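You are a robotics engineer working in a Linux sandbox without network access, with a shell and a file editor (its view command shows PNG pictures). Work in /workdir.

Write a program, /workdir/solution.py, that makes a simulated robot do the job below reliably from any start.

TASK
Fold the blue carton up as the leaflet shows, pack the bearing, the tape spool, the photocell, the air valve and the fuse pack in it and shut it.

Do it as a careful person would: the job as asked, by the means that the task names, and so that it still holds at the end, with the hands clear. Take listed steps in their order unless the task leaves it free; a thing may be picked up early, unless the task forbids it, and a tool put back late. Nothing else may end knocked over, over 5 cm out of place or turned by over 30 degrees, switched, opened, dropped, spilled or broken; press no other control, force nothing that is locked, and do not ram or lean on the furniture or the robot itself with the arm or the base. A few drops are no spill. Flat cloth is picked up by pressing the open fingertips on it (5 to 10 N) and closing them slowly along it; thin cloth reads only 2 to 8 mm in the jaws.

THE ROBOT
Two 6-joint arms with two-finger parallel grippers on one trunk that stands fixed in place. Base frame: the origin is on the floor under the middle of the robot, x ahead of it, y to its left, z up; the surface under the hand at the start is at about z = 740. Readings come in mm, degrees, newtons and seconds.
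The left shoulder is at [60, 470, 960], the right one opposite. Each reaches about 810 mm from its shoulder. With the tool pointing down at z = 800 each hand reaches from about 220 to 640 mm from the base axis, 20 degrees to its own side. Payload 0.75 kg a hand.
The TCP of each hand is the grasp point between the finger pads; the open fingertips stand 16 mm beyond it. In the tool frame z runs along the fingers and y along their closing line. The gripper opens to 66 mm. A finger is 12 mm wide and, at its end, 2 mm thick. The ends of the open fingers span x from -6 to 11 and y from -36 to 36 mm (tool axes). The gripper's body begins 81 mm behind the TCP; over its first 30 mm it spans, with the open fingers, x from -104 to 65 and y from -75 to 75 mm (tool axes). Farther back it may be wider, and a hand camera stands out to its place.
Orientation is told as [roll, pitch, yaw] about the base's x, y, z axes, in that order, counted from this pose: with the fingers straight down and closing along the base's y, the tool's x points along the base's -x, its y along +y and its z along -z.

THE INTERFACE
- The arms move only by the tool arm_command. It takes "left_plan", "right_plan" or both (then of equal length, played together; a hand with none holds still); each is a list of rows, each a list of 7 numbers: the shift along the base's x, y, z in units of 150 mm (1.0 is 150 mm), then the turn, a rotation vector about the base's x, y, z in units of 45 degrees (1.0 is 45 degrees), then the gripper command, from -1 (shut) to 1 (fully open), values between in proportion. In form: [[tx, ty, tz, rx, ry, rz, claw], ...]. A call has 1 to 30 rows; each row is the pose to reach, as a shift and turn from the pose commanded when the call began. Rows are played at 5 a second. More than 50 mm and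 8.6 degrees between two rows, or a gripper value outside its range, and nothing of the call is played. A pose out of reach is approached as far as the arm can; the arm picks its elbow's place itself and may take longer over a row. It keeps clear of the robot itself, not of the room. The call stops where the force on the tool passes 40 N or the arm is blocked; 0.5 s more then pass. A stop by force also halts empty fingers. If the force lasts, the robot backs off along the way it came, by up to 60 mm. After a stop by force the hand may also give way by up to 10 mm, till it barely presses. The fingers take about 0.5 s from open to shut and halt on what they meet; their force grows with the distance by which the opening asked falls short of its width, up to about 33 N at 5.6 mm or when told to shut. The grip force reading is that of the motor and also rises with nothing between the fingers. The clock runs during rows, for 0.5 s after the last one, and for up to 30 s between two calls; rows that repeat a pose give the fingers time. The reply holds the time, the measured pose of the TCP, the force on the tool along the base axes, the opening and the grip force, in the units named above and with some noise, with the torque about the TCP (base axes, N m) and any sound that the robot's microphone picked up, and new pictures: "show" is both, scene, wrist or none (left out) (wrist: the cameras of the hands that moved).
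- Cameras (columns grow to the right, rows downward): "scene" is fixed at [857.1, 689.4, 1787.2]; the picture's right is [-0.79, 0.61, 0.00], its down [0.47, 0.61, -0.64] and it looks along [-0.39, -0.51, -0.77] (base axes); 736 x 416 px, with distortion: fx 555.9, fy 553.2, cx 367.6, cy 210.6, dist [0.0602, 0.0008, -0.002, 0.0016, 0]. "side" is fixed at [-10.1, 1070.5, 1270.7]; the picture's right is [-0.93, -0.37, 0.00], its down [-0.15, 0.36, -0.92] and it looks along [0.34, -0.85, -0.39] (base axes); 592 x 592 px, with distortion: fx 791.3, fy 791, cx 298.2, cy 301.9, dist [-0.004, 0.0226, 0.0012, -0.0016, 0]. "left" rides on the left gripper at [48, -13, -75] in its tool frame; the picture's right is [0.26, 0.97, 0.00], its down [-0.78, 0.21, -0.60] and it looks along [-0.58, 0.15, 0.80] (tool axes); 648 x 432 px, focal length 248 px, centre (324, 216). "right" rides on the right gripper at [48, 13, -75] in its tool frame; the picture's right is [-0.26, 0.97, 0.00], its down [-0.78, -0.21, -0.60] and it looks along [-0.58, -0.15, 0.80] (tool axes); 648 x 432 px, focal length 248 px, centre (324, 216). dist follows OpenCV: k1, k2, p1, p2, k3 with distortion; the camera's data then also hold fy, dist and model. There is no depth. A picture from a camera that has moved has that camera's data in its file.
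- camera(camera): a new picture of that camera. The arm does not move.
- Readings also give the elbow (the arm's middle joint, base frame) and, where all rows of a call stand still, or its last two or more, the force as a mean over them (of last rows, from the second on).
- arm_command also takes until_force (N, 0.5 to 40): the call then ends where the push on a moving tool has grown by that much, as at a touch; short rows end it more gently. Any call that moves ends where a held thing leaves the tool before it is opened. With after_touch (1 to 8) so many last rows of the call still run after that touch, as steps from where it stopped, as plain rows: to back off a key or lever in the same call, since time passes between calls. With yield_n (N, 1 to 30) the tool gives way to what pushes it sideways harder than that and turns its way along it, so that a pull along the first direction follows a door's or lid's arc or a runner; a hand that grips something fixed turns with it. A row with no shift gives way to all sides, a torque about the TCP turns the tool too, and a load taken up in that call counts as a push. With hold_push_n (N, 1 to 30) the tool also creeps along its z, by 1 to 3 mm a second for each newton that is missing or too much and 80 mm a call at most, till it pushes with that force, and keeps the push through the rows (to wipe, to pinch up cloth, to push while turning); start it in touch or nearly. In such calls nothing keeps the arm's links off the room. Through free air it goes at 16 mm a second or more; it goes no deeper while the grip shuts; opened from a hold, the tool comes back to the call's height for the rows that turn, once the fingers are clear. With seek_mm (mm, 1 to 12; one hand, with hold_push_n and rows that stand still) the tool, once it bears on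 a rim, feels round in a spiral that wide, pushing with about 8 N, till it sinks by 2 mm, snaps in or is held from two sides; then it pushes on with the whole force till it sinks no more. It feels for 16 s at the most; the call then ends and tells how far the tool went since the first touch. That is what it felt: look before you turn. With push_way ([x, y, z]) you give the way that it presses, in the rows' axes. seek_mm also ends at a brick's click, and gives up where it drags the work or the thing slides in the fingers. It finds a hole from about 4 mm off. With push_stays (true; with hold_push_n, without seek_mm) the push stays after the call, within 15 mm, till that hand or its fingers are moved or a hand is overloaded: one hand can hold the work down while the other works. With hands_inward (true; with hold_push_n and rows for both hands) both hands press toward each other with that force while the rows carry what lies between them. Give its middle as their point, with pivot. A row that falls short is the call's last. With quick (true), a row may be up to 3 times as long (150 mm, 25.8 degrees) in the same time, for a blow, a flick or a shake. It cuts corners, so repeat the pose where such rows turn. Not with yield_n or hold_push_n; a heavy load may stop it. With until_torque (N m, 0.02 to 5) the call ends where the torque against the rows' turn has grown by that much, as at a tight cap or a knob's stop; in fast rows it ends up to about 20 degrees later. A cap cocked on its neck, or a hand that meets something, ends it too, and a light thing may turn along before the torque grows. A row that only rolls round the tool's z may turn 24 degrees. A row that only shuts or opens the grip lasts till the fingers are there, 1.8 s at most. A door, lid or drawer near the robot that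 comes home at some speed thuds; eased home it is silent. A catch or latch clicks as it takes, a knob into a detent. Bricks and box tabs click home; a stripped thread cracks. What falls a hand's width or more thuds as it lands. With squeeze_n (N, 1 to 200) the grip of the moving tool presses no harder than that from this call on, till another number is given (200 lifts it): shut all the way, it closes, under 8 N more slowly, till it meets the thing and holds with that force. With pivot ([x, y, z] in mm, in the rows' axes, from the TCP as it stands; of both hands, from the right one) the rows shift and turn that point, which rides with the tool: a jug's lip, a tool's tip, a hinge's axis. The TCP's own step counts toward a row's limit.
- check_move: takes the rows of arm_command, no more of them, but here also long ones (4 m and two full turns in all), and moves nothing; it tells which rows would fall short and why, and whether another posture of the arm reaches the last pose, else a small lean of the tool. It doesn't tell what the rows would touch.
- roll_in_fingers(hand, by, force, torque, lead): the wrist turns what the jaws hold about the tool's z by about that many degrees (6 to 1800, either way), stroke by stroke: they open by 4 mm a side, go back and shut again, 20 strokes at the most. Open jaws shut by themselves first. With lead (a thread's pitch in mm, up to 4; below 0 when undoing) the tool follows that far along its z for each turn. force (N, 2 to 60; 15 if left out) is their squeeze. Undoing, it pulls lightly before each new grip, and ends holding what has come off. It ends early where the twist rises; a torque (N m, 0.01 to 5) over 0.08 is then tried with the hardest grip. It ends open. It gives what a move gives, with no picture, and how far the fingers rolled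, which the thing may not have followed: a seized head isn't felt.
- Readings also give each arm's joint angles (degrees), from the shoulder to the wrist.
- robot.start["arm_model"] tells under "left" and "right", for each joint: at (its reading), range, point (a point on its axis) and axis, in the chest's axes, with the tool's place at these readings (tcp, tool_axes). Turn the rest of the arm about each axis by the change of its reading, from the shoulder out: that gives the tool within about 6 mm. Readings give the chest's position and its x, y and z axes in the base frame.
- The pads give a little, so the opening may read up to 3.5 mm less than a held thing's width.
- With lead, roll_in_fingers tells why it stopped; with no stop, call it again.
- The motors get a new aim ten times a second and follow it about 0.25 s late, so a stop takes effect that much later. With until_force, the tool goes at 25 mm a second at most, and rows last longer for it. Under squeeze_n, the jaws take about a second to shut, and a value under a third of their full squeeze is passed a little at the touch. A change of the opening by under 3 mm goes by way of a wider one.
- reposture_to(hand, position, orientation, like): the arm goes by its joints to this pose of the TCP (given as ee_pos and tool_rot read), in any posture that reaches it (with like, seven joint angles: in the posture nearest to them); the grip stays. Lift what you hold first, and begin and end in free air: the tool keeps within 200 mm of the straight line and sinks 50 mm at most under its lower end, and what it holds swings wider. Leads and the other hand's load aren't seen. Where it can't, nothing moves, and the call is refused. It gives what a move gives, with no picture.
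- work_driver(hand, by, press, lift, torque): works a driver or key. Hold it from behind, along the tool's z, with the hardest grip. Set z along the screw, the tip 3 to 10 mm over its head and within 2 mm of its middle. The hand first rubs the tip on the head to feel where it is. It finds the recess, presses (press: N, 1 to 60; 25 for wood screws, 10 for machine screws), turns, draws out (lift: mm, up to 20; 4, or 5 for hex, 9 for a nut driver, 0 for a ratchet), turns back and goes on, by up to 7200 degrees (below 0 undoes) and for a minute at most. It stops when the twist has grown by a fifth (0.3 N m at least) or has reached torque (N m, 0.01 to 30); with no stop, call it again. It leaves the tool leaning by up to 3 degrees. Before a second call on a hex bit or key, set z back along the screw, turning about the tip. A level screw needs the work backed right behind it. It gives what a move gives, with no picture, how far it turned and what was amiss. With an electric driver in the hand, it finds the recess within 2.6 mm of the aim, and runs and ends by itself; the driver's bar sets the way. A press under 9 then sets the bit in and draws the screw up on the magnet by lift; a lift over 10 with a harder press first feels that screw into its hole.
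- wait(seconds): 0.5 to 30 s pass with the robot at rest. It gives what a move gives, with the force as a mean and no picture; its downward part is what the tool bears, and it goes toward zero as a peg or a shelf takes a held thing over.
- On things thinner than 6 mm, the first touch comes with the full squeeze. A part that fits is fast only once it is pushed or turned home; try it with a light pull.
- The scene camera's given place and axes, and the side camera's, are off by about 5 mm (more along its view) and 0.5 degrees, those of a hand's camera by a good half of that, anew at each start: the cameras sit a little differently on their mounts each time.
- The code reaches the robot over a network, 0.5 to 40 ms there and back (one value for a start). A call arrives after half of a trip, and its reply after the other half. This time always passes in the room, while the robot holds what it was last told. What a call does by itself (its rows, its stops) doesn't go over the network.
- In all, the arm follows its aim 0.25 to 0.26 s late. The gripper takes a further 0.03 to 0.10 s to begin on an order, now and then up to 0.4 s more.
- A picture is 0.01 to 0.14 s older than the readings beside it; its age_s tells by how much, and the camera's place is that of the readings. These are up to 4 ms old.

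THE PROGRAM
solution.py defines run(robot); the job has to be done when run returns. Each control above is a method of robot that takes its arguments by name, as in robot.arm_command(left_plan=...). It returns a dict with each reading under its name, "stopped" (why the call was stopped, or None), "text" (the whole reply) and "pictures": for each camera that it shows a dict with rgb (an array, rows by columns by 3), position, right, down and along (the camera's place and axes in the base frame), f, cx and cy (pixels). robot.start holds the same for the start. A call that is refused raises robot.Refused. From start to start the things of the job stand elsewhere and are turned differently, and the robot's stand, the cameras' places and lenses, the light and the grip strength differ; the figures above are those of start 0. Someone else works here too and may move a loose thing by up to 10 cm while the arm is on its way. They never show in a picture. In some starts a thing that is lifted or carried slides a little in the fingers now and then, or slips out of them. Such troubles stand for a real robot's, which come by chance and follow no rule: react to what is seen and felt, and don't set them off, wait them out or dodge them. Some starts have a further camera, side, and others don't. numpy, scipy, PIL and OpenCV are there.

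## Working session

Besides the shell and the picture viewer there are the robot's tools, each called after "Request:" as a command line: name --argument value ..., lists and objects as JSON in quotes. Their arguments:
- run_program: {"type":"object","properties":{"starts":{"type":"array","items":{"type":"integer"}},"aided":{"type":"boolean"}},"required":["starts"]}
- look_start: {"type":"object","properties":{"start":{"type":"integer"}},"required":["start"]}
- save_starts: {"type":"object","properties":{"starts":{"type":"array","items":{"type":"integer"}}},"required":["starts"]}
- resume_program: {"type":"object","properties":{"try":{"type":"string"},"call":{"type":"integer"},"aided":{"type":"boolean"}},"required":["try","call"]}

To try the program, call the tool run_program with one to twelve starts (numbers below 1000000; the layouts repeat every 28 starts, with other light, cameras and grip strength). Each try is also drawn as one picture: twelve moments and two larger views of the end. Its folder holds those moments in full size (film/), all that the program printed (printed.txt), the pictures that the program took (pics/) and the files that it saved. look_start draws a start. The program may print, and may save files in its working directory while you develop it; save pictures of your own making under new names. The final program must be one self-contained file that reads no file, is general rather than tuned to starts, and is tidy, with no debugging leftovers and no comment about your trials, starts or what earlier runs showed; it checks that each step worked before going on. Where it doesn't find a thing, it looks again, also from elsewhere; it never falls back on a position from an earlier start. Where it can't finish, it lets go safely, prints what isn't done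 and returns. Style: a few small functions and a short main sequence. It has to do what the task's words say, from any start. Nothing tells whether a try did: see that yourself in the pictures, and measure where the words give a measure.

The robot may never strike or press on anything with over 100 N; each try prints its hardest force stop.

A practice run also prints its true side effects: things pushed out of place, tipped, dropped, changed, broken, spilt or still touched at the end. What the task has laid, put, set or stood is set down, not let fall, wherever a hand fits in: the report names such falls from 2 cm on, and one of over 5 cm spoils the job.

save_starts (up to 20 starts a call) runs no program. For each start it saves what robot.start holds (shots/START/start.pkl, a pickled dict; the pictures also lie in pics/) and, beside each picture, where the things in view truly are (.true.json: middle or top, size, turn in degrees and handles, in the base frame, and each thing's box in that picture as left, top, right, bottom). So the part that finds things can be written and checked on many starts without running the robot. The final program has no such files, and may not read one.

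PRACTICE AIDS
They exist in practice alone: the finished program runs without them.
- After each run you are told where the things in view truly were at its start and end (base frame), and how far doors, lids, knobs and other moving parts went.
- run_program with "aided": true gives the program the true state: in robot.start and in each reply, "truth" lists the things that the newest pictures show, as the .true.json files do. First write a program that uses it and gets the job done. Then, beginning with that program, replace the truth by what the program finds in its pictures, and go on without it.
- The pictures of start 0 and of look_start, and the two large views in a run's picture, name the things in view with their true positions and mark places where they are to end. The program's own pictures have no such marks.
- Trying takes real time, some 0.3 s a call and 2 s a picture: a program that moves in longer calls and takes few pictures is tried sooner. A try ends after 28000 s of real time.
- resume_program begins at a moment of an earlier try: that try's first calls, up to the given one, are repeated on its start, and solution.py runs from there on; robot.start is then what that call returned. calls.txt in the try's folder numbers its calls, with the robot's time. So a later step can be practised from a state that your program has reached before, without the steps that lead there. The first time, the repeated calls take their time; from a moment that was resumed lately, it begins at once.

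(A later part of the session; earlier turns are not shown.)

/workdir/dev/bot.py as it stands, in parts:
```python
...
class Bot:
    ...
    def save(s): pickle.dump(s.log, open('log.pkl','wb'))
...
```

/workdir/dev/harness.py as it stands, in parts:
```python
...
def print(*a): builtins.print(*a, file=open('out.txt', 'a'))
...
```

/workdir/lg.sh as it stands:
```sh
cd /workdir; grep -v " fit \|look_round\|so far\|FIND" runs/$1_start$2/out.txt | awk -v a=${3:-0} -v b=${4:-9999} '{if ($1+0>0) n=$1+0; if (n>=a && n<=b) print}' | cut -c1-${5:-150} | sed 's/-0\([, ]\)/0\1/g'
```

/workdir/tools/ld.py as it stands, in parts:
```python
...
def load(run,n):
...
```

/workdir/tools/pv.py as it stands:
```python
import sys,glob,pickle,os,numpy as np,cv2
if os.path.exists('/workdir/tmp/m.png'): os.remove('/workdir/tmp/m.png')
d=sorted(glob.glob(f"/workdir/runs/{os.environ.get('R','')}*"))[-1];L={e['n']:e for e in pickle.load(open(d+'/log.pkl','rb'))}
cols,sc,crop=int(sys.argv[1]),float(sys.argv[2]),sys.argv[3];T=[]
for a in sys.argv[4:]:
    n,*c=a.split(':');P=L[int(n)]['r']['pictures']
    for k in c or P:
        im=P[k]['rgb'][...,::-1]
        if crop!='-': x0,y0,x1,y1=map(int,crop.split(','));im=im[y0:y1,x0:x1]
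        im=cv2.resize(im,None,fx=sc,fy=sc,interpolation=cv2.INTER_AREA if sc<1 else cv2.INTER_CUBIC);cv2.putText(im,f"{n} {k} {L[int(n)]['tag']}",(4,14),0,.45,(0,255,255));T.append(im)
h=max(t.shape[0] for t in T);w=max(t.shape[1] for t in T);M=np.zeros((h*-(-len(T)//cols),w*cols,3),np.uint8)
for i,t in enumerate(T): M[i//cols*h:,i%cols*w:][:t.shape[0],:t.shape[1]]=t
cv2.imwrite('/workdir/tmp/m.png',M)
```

```bash
cd /workdir && sh lg.sh 089 88 100 112 220; echo; sh lg.sh 089 110 103 120 220; sh lg.sh 089 107 18 40 200
```

```text
102 hold_base l 0,-231,130 e 0,-1,0 F 0,1,4 w66/0
103 hold r 0,41,45 e 0,1,0 F 1,2,3 w0/23
104 hold r 0,40,5 e 0,0,1 F 5,6,20 w0/23
105 fold_front l 0,-200,81 e 0,0,1 F 5,-3,2 w66/0 rs=75 ls=72
105 FIT l ok (98, 96) pose 401,17,181 err 2,3,1 wob 0,0,0 fw -1/0 wt 15/10
106 latch_wall r 0,40,4 e  F 5,7,22 w0/22 l -43,-72,95 e  F -8,6,-3 w50/0
107 latch_wall r 0,40,4 e  F 3,6,21 w0/23 l -41,-66,54 e  F -2,0,1 w33/1
108 latch_wall r -2,41,5 e -2,1,1 F 2,2,2 w0/22 l -48,-61,52 e -3,17,44 F -3,3,5 w37/0 [402, 13, 741, 179, 0] wt=50 lfe=150 iw=20 fw=104 ls=71 rs=71
108    !! stopped in row 11 (left hand): the force on the tool passed its limit at 40 N (the readings are from after the stop); the commanded pose is now the measured one
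Could not fold the front wall over them: stopped in row 11 (left hand): the force on the tool passed its limit at 40 N (the readings are from after the stop); the commanded pose is now the measured one
109 let_go l -49,-55,57 e -1,6,53 F 2,-1,4 w0/25
109    !! stopped in row 1 (left hand): the force on the tool changed by as much as was asked; the commanded pose now lies on the row's line, as far along as the tool got
110 let_go l -53,-43,49 e -5,18,-71 F 0,-1,4 w10/0
110    !! stopped in row 3 (left hand): the force on the tool passed its limit at 40 N (the readings are from after the stop); the commanded pose is now the measured one
111 let_go r -2,42,117 e 0,1,-3 F 0,-1,-4 w66/0
GAVE UP
clock 349.3

105 hold_base r 0,-230,130 e 0,0,0 F 0,-1,2 w66/0
106 hold l -1,40,47 e -1,0,2 F -1,-1,2 w0/26
107 hold l 1,41,3 e 1,1,-1 F 3,5,20 w0/26
108 fold_front r 0,-200,80 e 0,0,0 F 4,-3,2 w66/0 ls=75 rs=73
108 FIT r ok (113, 103) pose 402,-11,-1 err 0,3,0 wob 0,0,0 fw -0/0 wt -3/-0
109 touch r 0,-188,2 e 0,0,1 F 4,-2,14 w29/0 l 1,40,4 e 1,1,-1 F 2,3,18 w0/26
110 sweep r 1,-183,2 e 1,0,0 F 5,-16,5 w31/5 l 1,39,4 e 1,0,-1 F 5,14,20 w0/26
111 sweep r 1,-164,43 e 0,-3,-1 F 3,-11,3 w31/4 l 1,39,4 e 1,0,-1 F 4,10,21 w0/26 [402, -15, 741, -1, 0] iw=19 wt=34
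112 fold_front r 0,-202,78 e 0,-2,-2 F 5,-3,0 w66/0 l 1,39,4 e 1,-1,-1 F 3,3,20 w0/26 iw=4 wt=12
112 FIT r ok (108, 97) pose 403,-12,-1 err 1,3,0 wob 0,0,0 fw -1/0 wt 14/12
113 latch_wall r -44,-71,96 e  F -7,4,-2 w51/0 l 1,39,4 e  F 5,7,19 w0/25
114 latch_wall r -41,-67,54 e  F -1,-1,2 w34/2 l 1,39,4 e  F 3,6,19 w0/26
115 latch_wall r -50,-61,52 e -5,17,44 F -3,3,3 w37/0 l -1,39,5 e -2,-1,0 F -1,-2,0 w0/26 [406, -13, 741, 1, 0] wt=56 rfe=149 iw=14 fw=103 ls=71
115    !! stopped in row 11 (right hand): the force on the tool passed its limit at 40 N (the readings are from after the stop); the commanded pose is now the measured one
Could not fold the front wall over them: stopped in row 11 (right hand): the force on the tool passed its limit at 40 N (the readings are from after the stop); the commanded pose is now the measured one
116 let_go l 2,42,115 e 3,3,-5 F -1,-1,-6 w66/0
117 let_go r -51,-54,57 e -2,7,53 F -1,1,2 w0/26
117    !! stopped in row 1 (right hand): the force on the tool changed by as much as was asked; the commanded pose now lies on the row's line, as far along as the tool got
118 let_go r -58,-38,63 e -8,23,-57 F 1,-1,2 w10/1
118    !! stopped in row 4 (right hand): the force on the tool passed its limit at 40 N (the readings are from after the stop); the commanded pose is now the measured one
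GAVE UP
clock 382.3
18 put l 57,-386,74 e 1,0,0 F -6,3,-4 w66/0
18 STEP 1 bring the blank within reach 64.7
19 slide r -108,142,80 e 2,1,0 F 15,6,1 w66/0 l 98,-142,80 e 0,0,0 F 5,-10,1 w66/0
19 FIT l ok (198, 170) pose 477,-58,185 err 0,-2,0 wob 0,0,-0
20 touch r -125,152,1 e 1,1,0 F 11,4,14 w0/23 l 113,-153,2 e 0,-1,1 F 0,-1,14 w0/21
21 slide r -107,137,2 e 3,-4,1 F -13,-10,-1 w0/22 l 99,-142,3 e 1,0,1 F -3,3,-3 w0/21
22 slide r -108,140,81 e 2,-1,0 F -4,-4,-4 w66/0 l 98,-142,83 e 0,0,0 F 0,0,-3 w66/0 [299, -149, 742, -129, 0]
22 FIT l BAD (0, 0) pose 401,10,180 err 102,159,-51 wob 0,0,0
Could not bring the blank within reach: the carton is not as it was expected
23 let_go l 99,-142,119 e 0,0,-1 F 0,0,-5 w66/0
24 let_go r -108,140,120 e 0,0,0 F -1,0,-5 w66/0
33 slide r 110,141,80 e 0,0,0 F 1,-1,2 w66/0 l -98,-142,80 e 0,0,0 F -6,-9,0 w66/0
33 FIT l ok (176, 146) pose 298,-150,230 err -1,-1,-1 wob 0,0,-0
34 touch r 125,152,12 e -1,1,11 F -2,0,3 w0/22 l -113,-153,14 e 0,-1,13 F 2,2,3 w0/23
34    !! left hand out of reach, approached as far as the arm can: row 5 (row 5: the arm would meet the robot's body; short by 4.0 mm and 0.0 degrees)
Could not bring the blank within reach: out of reach
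35 let_go l -115,-156,111 e -2,-4,-9 F 2,1,-3 w66/0
36 let_go r 131,150,114 e 6,-2,-6 F 0,0,-4 w66/0
GAVE UP
clock 122.3
```

View /workdir/runs/089_start107/film.png

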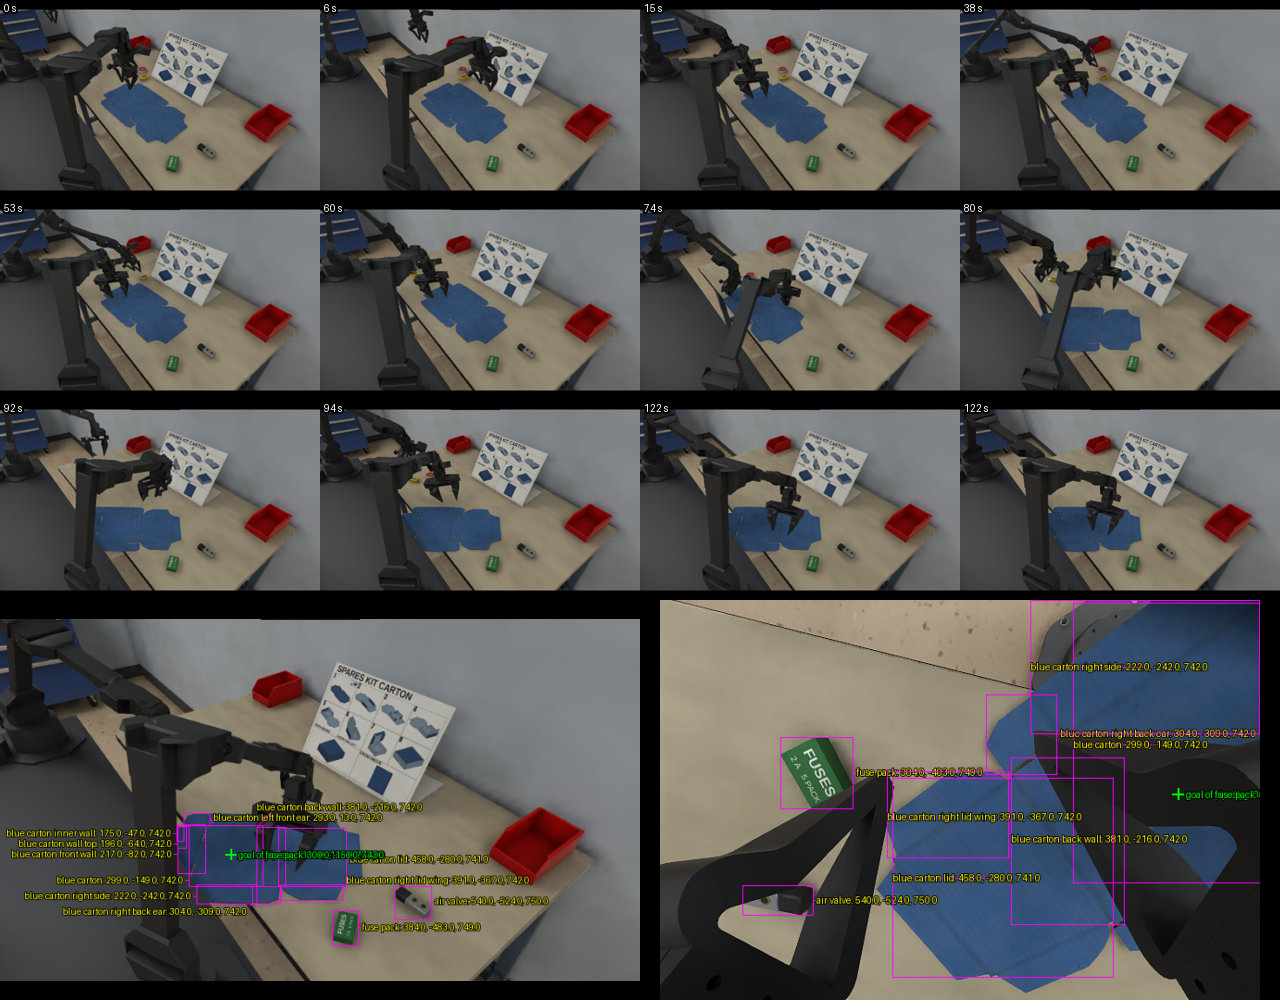

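```bash
cd /workdir && ls runs/089_start107/film; sed -n 17,24p runs/089_start107/calls.txt | cut -c1-150
```

```text
00_0s.png
01_6s.png
02_15s.png
03_38s.png
04_53s.png
05_60s.png
06_74s.png
07_80s.png
08_92s.png
09_94s.png
10_122s.png
11_122s.png
17 61.4 s arm_command
18 64.7 s arm_command
19 67.9 s arm_command
20 70.5 s arm_command
21 74.3 s arm_command
22 76.1 s arm_command
23 77.9 s arm_command
24 79.7 s arm_command
```

```bash
cd /workdir && python3 -c "
from PIL import Image
a=[Image.open(f'runs/089_start107/film/{n}.png') for n in ('05_60s','06_74s','07_80s')];print(a[0].size)
w,h=a[0].size;c=(int(w*.2),int(h*.2),int(w*.7),int(h*.9))
a=[i.crop(c) for i in a];w,h=a[0].size;m=Image.new('RGB',(3*w,h))
for i,x in enumerate(a): m.paste(x,(i*w,0))
m.resize((int(3*w*1.3),int(h*1.3))).save('tmp/m.png')
import pickle,numpy as np
np.set_printoptions(precision=0,suppress=True,linewidth=200)
L=pickle.load(open('runs/089_start107/log.pkl','rb'))
for e in L[20:23]:
    print(e['n'],e['r']['text'][:60].replace('\n','|'), e['r'].get('truth') and 1)
    for h in('left','right'): print((np.array(e['kw'][h+'_plan'])[:,:3]*150).T)
"
```

```text
(640, 400)
20 clock: 70.5|left_ee_pos: [354.4, 80.3, 754.1]|left_tool_rot: 1
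[[ -7. -11. -15. -19. -19. -19. -20. -22.]
 [  6.   8.  10.  12.  12.  12.  14.  16.]
 [-20. -35. -50. -65. -74. -83. -87. -91.]]
[[  6.  10.  15.  20.  18.  18.  16.  13.]
 [ -1.  -3.  -5.  -7.  -8.  -8.  -9. -10.]
 [-15. -30. -44. -59. -72. -81. -87. -94.]]
21 clock: 74.3|left_ee_pos: [310.5, 146.8, 753.8]|left_tool_rot 1
[[ 15.  26.  16.  12.   7.   3.  -2.  -6. -10. -15. -19. -23. -27. -32. -36. -40.]
 [ -9. -14.  -8.  -2.   3.   8.  14.  19.  24.  30.  35.  41.  46.  52.  57.  62.]
 [  8.  12.  20.  19.  19.  19.  19.  18.  18.  18.  17.  17.  17.  16.  16.  16.]]
[[  -7.  -18.  -26.  -32.  -39.  -45.  -51.  -58.  -64.  -70.  -77.  -83.  -90.  -96. -103. -109.]
 [  16.   27.   31.   35.   40.   44.   48.   52.   56.   61.   65.   69.   73.   77.   82.   86.]
 [  23.   26.   26.   26.   25.   25.   25.   25.   25.   25.   24.   24.   24.   24.   24.   24.]]
22 clock: 76.1|left_ee_pos: [311.8, 146.8, 833.0]|left_tool_rot 1
[[ 1. -3. -7. -1.  2.  5.]
 [-2.  6. 15.  5.  1. -4.]
 [ 4. 18. 32. 52. 69. 86.]]
[[  8.  19.  25.  19.  14.  10.]
 [ -6. -17. -26. -19. -14. -10.]
 [  6.  24.  38.  55.  72.  88.]]
```

View /workdir/tmp/m.png

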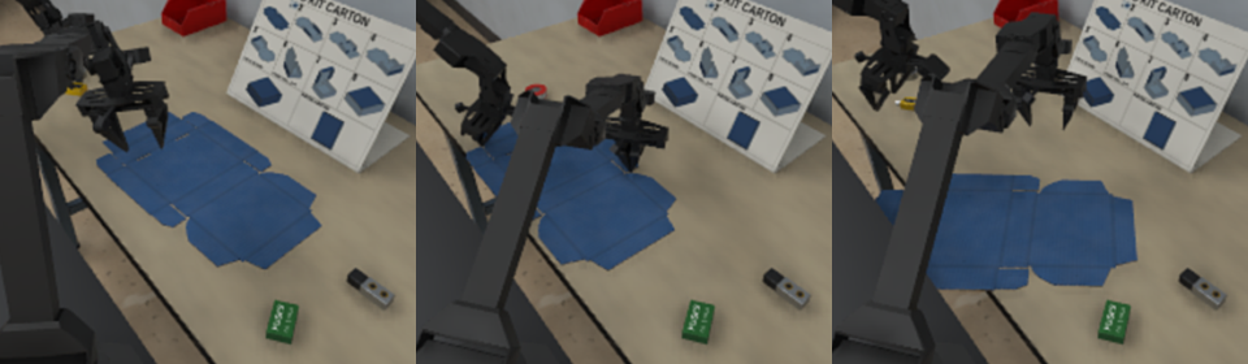

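```bash
cd /workdir && awk '$1+0>=127 && $1+0<=133 || $1+0>=172' runs/089_start104/out.txt | cut -c1-200; sh lg.sh 089 91 60 75 200 | tail -4;  R=089_start91 python3 tools/pv.py 3 0.7 - 28:left 28:right 47:right
```

```text
127 raise_back r -3,-11,4 e -4,-0,0 F 3,-4,21 w0/21 l 0,329,131 e 0,-1,1 F 1,-0,-5 w66/0 [403, -74, 741, -2, 0]
127 FIT l ok (97, 93) pose 401,-69,-2 err -2,5,0 wob -0,-0,0 bw 35/-0 l 14/42
127 STEP 9 pack the tape spool 417.2
128 spot r -1,-230,130 e -1,-0,0 F -7,4,-2 w66/0 l 18,443,71 e -1,-0,1 F -0,1,3 w66/0 l=19
128 FIND tape spool True 0.95 394,377 err -5,3 yaw 0 z [740.0, 758.0] 0
129 pick l 21,446,4 e 0,0,0 F 5,2,3 w0/20
130 let_go l 21,445,119 e 1,-0,-1 F -0,-1,-4 w66/0
131 let_go r -0,-232,145 e -0,-1,-1 F -0,1,-5 w66/0
172 put r -38,-33,84 e -1,-1,3 F 2,-1,-4 w66/0 [401, -89, 741, -2, 0]
172 STEP 14 shut the lid 570.7
173 look_from_front r -0,-121,90 e -0,-1,-0 F -8,5,-3 w66/0 l -1,329,131 e -1,-1,1 F -5,-5,-2 w66/0
173 FIT r ok (108, 97) pose 400,-87,-2 err -1,2,0 wob 0,0,-0
174 hold r -60,-80,94 e 0,0,1 F -1,-0,3 w0/20
175 hold r -61,-81,51 e -1,-1,-1 F 4,-3,10 w0/20
176 shut_lid l 19,53,176 e  F 6,7,1 w0/20
177 shut_lid l 23,32,81 e 3,-5,3 F -1,-2,4 w0/20
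178 shut_lid l 22,38,72 e 2,1,-3 F 7,8,4 w66/0 [401, -89, 741, -1, 0] bw=91 l=66 rbe=90
179 shut_lid r 0,-102,95 e 0,-1,-0 F 1,0,2 w0/21 l 20,31,70 e -0,-1,0 F 2,5,3 w66/0 [402, -93, 741, 0, 0] lf=51 l=69
180 shut_lid r 1,-60,83 e 1,2,1 F 4,-8,3 w0/20 lf=130 l=70
181 shut_lid r 2,-64,60 e 2,5,4 F -2,-5,1 w0/20 l 20,30,62 e -0,1,1 F 7,12,7 w65/0 lf=124 bw=88 l=80
182 shut_lid r -1,-95,71 e -1,0,1 F -5,3,-6 w0/20
183 shut_lid l 20,27,50 e -0,0,-0 F 5,5,12 w66/1 bw=90 lbe=90 l=92 lf=88
184 shut_lid r 4,-56,46 e 4,-1,-4 F 6,-6,12 w0/20
185 shut_lid l 21,27,118 e 1,0,-2 F -1,-0,-5 w66/0
186 shut_lid r 0,-230,130 e 0,0,-0 F 6,-3,-1 w66/0 l -0,329,131 e -0,-1,1 F -2,-2,2 w66/0 lf=85 l=95
186 FIT r ok (299, 259) pose 402,-93,0 err -0,0,0 wob -0,0,-0 bw 87/88 l 92/95 f 86/85
72 let_go l -3,1,75 e 7,-8,-45 F -13,12,-24 w65/0
73 let_go r 47,51,120 e -1,1,0 F 0,-1,-6 w66/0
GAVE UP
clock 234.6
```

View /workdir/tmp/m.png

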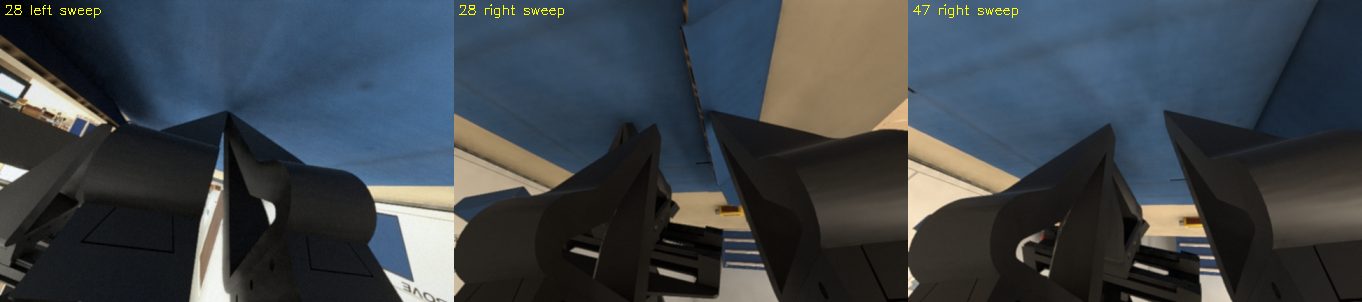

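```bash
cd /workdir && grep "FIND tape" runs/089_start104/out.txt; ls runs/085_start82; cat > tools/relax.py <<'E'
import pickle,glob,sys
for f in sorted(glob.glob('runs/08[3-9]_*/log.pkl')):
    L=pickle.load(open(f,'rb'));o=[];on=False;last={}
    for e in L[1:]:
        if e['tag']=='right_side': on=True
        if e['tag'] in('pull',) and on: break
        if not on: continue
        T={t['name']:t for t in e['r'].get('truth',[])} if e['r']['pictures'] else {}
        v=[f"{k[0]}{T['blue carton '+k+' side']['now']:.0f}" for k in('left','right') if 'blue carton '+k+' side' in T]
        if v: o.append(f"{e['last']['clock']:.0f}{e['tag'][:2]}:"+''.join(v))
    if o: print(f[5:-8],*o[:20])
E
python3 tools/relax.py
```

```text
8 FIND tape spool True 0.94 395,375 err -4,1 yaw 0 z [740.0, 758.0] 0
128 FIND tape spool True 0.95 394,377 err -5,3 yaw 0 z [740.0, 758.0] 0
139 FIND tape spool True 0.97 350,299 err -3,1 yaw 0 z [740.0, 758.0] 0
140 FIND tape spool True 0.94 350,300 err -3,2 yaw 0 z [740.0, 758.0] 0
calls.txt
film
film.png
log.pkl
out.txt
pics
printed.txt
solution.py
085_start60 214ri:l92r83 217ri:l91r83 220fo:l91r83 231fo:l91r75 236ri:l91r92 238ri:l91r92 243fo:l91r92 250sw:l91r92 253fo:l91r92 260sw:r92 263fo:l91r92 270sw:r92 273fo:l91r92 294la:l90r91 303la:l90r91 305la:l90r91 310lo:l90r91
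085_start63 197ri:l92r83 200ri:l91r83 203fo:l91r83 213fo:l91r75 218ri:l91r92 220ri:l91r92 225fo:l91r92 232sw:r92 235fo:l91r92 242sw:r92 245fo:l91r92 265la:l90r91 275la:l90r91 277la:l90r91 282lo:l90r91
085_start76 193ri:l83r92 196ri:l83r91 198fo:l83r91 210fo:l75r91 214ri:l92r91 217ri:l92r91 221fo:l92r91 229sw:l92r91 232fo:l92r91 239sw:r91 242fo:l92r91 256la:l92r90 263la:l92r90 272la:l92r90 274la:l92r90 280lo:l92r90
085_start79 204ri:l92r83 207ri:l91r83
085_start82 223ri:l83r92 226ri:l83r91 228fo:l83r91 240fo:l75r91 245ri:l92r91 247ri:l92r91 252fo:l92r91 259sw:l92r91 262fo:l92r91 270sw:l92 273fo:l92r91 280sw:l92 283fo:l92r90 298la:l92r90 305la:l91r90 314la:l91r90 316la:l91r90 322lo:l91r90
089_start104 181ri:l83r92 184ri:l83r90 186fo:l83r90 198fo:l75r90 202ri:l92r90 205ri:l92r90 209fo:l92r90 217sw:r90 220fo:l92r90 228sw:l92r90 231fo:l92r90 252la:l91r90 261la:l91r90 263la:l91r90 269lo:l91r90
089_start110 256ri:l83r92 258ri:l83r91 261fo:l83r91 273fo:l75r91 278ri:l92r91 280ri:l92r91 285fo:l92r91 348fo:l75r73 356sw:l75r73 359fo:l75r73 376la:l71r72
089_start88 223ri:l92r83 226ri:l91r83 228fo:l91r83 240fo:l91r75 245ri:l91r92 248ri:l91r92 252fo:l91r92 260sw:l91r92 263fo:l91r92 327fo:l72r75 344la:l71r71
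089_start93 228ri:l92r83 231ri:l91r83 234fo:l91r83 245fo:l91r75 250ri:l91r92 253ri:l91r92 257fo:l91r92 265sw:l91r92 268fo:l91r92 289la:l90r91 298la:l90r91 300la:l90r91 306lo:l90r91
```

```bash
cd /workdir && awk '/def sweep/,/def tip/' runs/085_start82/solution.py; for r in 086 087 088; do echo == $r; sed -n '/edge\[2\] = self.touch/,/slack = self/p' runs/${r}_*/solution.py | grep -v "touch\|slack\|play"; grep -v " fit \|FIT" runs/${r}_*/out.txt | sed 's/ l -\?[0-9],20[0-9].*w0\/[0-9]*//' | head -14 | cut -c1-110; done; cat tools/pry.py; N=30 python3 tools/pry.py flap 085
```

```text
    def sweep(self, arm, hinge, out, width, start, top):
        """Turn a panel up with one fingertip, which bites on its cut edge and then rolls round it."""
        edge, slack, bite = hinge + width * out + Z, 0 * Z, BITE * (start < 40)
        self.move(arm, edge + 6 * out + 20 * Z)
        if bite:
            edge[2] = self.touch({arm: edge + 6 * out})[arm]
            self.shove(arm, edge, -3 * Z - bite * out, rows=5)
            self.shove(arm, edge, -1 * Z - bite * out)
            self.play()
            slack = self.local(arm.tip()) - edge

        def tip(angle):
== 086
            if edge[2] < -0.5 and misses % 2:  # beyond the table's rim, which may keep the fingertip off the card
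                edge[2] = 2.5
            self.shove(arm, edge, -3 * Z - bite * out, rows=5)
            self.shove(arm, edge, -1 * Z - bite * out)
142 fold r -1,208,4 e -2,2,1 F -5,6,23 w0/16 l -25,328,74 e -0,-1,2 F 0,1,3 w66/0 [400, -71, 741, -1, 0]
143 touch l -26,329,2 e -1,1,1 F 2,2,15 w42/0
144 sweep r 2,206,5 e -2,2,1 F -2,-10,25 w0/15 l -24,322,3 e 1,-0,0 F -1,16,2 w46/7
145 sweep r 2,207,5 e -2,3,1 F -4,-4,20 w0/16 l -3,276,27 e 21,-35,-3 F -0,0,-5 w43/0 [400, -71, 742, -1, 0]
146 fold r 2,207,5 e -2,2,1 F -0,-0,23 w0/15 l -24,329,72 e 1,0,-0 F 2,2,2 w66/0
147 touch l -24,327,2 e 1,-1,1 F 4,2,13 w42/0
148 sweep r 2,206,5 e -2,2,1 F -2,-10,22 w0/16 l -24,322,3 e 1,-0,0 F 6,21,6 w47/8
149 sweep r 2,206,5 e -2,3,1 F 3,-11,22 w0/16 l -2,273,28 e 22,-37,-3 F -0,-0,-4 w43/0
150 fold r 2,206,5 e -2,2,1 F -0,2,22 w0/16 l -24,330,72 e 1,2,-0 F 5,3,2 w66/0
151 touch l -27,328,2 e -2,-0,1 F 1,1,13 w42/0
152 sweep r 2,206,5 e -2,2,1 F -7,-3,20 w0/16 l -25,322,3 e 0,-1,0 F 2,21,2 w46/9
153 sweep r 3,207,5 e -2,3,1 F -4,-4,21 w0/16 l 1,271,25 e 26,-39,-6 F 0,-1,-5 w42/0 [399, -71, 742, -1, 0]
154 fold r 3,207,5 e -2,3,1 F 3,-5,26 w0/16 l -25,329,72 e -0,1,0 F 1,0,2 w66/0 [399, -71, 741, -1, 0]
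155 touch l -26,329,2 e -1,1,1 F 1,0,11 w43/0
== 087
            if edge[2] < -0.5 and misses % 2:  # beyond the table's rim, which may keep the fingertip off the card
                edge[2] = 2.5
            self.shove(arm, edge, -3 * Z - bite * out, rows=5)
            self.shove(arm, edge, -1 * Z - bite * out)
144 P l -26,329,2 e -1,1,1 F 1,1,16 w42/0 [400, -71, 742, -1, 0]
     tip [-26.2 329.1   2.2] flap 0.2
145 P r 2,206,4 e -2,2,1 F -2,-2,22 w0/15 l -26,329,2 e -1,7,-0 F 8,12,16 w44/2
     tip [-26.2 329.3   2.2] flap 0.2
146 P r 2,206,4 e -2,2,1 F -1,-5,23 w0/16 l -25,322,2 e -0,-0,0 F 6,15,12 w45/5
     tip [-25.5 322.1   2.3] flap 0.1
147 P r 2,206,5 e -2,2,1 F -1,-6,22 w0/15 l -25,322,2 e -0,-0,0 F 7,16,7 w45/5 [400, -71, 741, -1, 0]
     tip [-25.5 322.1   2.4] flap 0.1
148 P r 2,206,5 e -2,2,1 F -2,-5,21 w0/16 l -25,322,2 e -0,-0,0 F -1,14,8 w45/5 [400, -71, 742, -1, 0]
     tip [-25.4 322.    2.4] flap 0.1
149 P r 2,206,5 e -2,2,1 F -1,-5,23 w0/16 l -25,322,2 e -0,-0,0 F -2,13,6 w45/6
     tip [-25.4 322.    2.3] flap 0.1
150 P r 2,206,5 e -2,2,1 F -1,-7,22 w0/16 l -25,322,2 e -0,-0,-1 F 1,12,-2 w45/6
     tip [-25.4 322.    2.3] flap 0.1
== 088
            if edge[2] < -0.5 and misses % 2:  # beyond the table's rim, which may keep the fingertip off the card
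                edge[2] = 4
            self.shove(arm, edge, -7 * Z - bite * out, rows=4)
            self.shove(arm, edge, -2 * Z - bite * out, rows=4)
142 fold r -1,208,5 e -2,2,1 F -3,4,22 w0/16 l -24,329,72 e 1,0,0 F 4,2,2 w66/0
143 touch l -26,329,2 e -1,1,1 F 5,2,13 w42/0
144 sweep r 2,207,5 e -2,2,1 F -2,-8,23 w0/15 l -25,322,2 e 0,-0,0 F 7,19,3 w46/8
145 sweep r 2,207,5 e -2,3,1 F -4,-4,22 w0/16 l -5,274,28 e 20,-37,-2 F 1,1,-4 w43/0
146 fold r 2,207,5 e -2,3,1 F -2,2,22 w0/16 l -24,328,72 e 1,0,-0 F 6,3,1 w66/0
147 touch l -23,328,2 e 2,-1,1 F 3,0,14 w42/0
148 sweep r 2,206,5 e -2,3,1 F -7,-2,20 w0/16 l -23,322,3 e 2,-0,0 F 6,21,3 w46/8
149 sweep r 2,206,5 e -2,2,1 F 3,-12,22 w0/16 l -2,272,27 e 22,-38,-3 F -1,0,-4 w43/0 lf=2
150 fold r 2,206,5 e -2,2,1 F -1,2,21 w0/16 l -23,329,73 e 2,1,1 F 5,3,2 w66/0
151 touch l -26,329,2 e -1,1,1 F -3,-1,14 w42/0
152 sweep r 2,206,5 e -2,2,1 F -3,-9,23 w0/16 l -24,322,2 e 1,-1,0 F 5,22,4 w47/8
153 sweep r 3,207,4 e -2,3,1 F -2,-9,22 w0/16 l -10,286,26 e 14,-25,-5 F -1,6,-5 w44/3 lf=85
154 fold r 3,206,4 e -2,3,1 F 3,-4,25 w0/16 l -24,330,72 e 1,1,-0 F 4,2,2 w66/0 [400, -71, 741, -1, 0] lf=42
155 sweep r 2,207,4 e -2,3,1 F 1,-5,23 w0/16 l -22,263,31 e 3,-1,1 F 6,6,4 w31/1 [400, -71, 742, -1, 0] lf=128
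import pickle,glob,sys,re
for d in sorted(sum((glob.glob(f'/workdir/runs/{r}*/out.txt') for r in sys.argv[2:]),[])):
    L=open(d).read().split('\n');o=[]
    for i,l in enumerate(L):
        m=re.match(r'(\d+) touch ([rl]) (\S+) e \S+ F (\S+) w66',l)
        if not m: continue
        x,y,z=map(int,m[3].split(','));k='flap' if y>300 else 'front' if y<-100 else 'fn'[x>0]+('wing' if y>200 else 'side')
        if k not in sys.argv[1]: continue
        b=re.search(m[2]+r' (\S+) e \S+ F (\S+) w66',L[i+1]);r=re.findall(r'\b(?:[rl]s|[rl]lw|lf|wt|fw|iw)=(\d+)',L[i+2])
        o.append(f"{m[1]} {k} t {m[3]} Fz{m[4].split(',')[2]} b {b[1] if b else ''} F{b[2] if b else ''} ->{'/'.join(r)}".replace('-0','0'))
    print(d.split('/')[3]);[print('  ',x) for x in o[:int(__import__('os').environ.get('N',5))]]
085_start60
085_start63
   119 flap t -23,329,1 Fz13 b -23,322,2 F9,19,5 ->38
   123 flap t -23,328,1 Fz14 b -14,294,4 F7,7,2 ->133
085_start76
   125 flap t -26,328,2 Fz18 b -24,322,2 F6,16,3 ->43
   129 flap t -26,328,2 Fz15 b -22,316,3 F5,15,5 ->134
085_start79
   173 flap t -25,329,2 Fz17 b -25,321,2 F7,15,6 ->
   177 flap t -25,327,2 Fz16 b -25,321,2 F7,15,3 ->
   181 flap t -25,328,2 Fz15 b -25,321,2 F10,16,4 ->
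   185 flap t -26,328,2 Fz16 b -25,321,2 F10,17,8 ->
   189 flap t -26,329,2 Fz16 b -25,322,2 F8,17,3 ->
   193 flap t -26,329,2 Fz12 b -24,322,2 F5,15,4 ->
   197 flap t -25,329,2 Fz14 b -26,322,2 F2,14,7 ->
   201 flap t -26,329,2 Fz14 b -25,322,2 F8,15,3 ->8
085_start82
   142 flap t -24,328,2 Fz13 b -24,322,3 F5,16,4 ->
   146 flap t -24,328,2 Fz14 b -24,322,3 F7,16,5 ->
   150 flap t -27,329,2 Fz12 b -26,322,3 F6,17,2 ->
   154 flap t -24,327,2 Fz16 b -24,322,3 F6,16,2 ->
   158 flap t -27,328,2 Fz13 b -25,322,3 F4,15,3 ->
   162 flap t -27,329,2 Fz15 b -25,322,2 F7,16,3 ->
   166 flap t -25,328,2 Fz12 b -26,322,3 F4,16,7 ->
   170 flap t -25,328,2 Fz16 b -25,322,3 F6,15,2 ->
   188 flap t -26,328,2 Fz14 b -25,322,2 F6,16,2 ->
   196 flap t -25,329,2 Fz16 b -24,322,2 F7,16,4 ->
   200 flap t -25,327,2 Fz14 b -24,322,2 F7,17,5 ->
   204 flap t -27,328,2 Fz15 b -25,322,2 F7,17,3 ->
   208 flap t -25,328,2 Fz16 b -25,323,2 F7,16,6 ->
   212 flap t -26,328,2 Fz13 b -25,322,2 F6,16,4 ->
   216 flap t -26,328,2 Fz14 b -24,322,2 F2,14,2 ->
```

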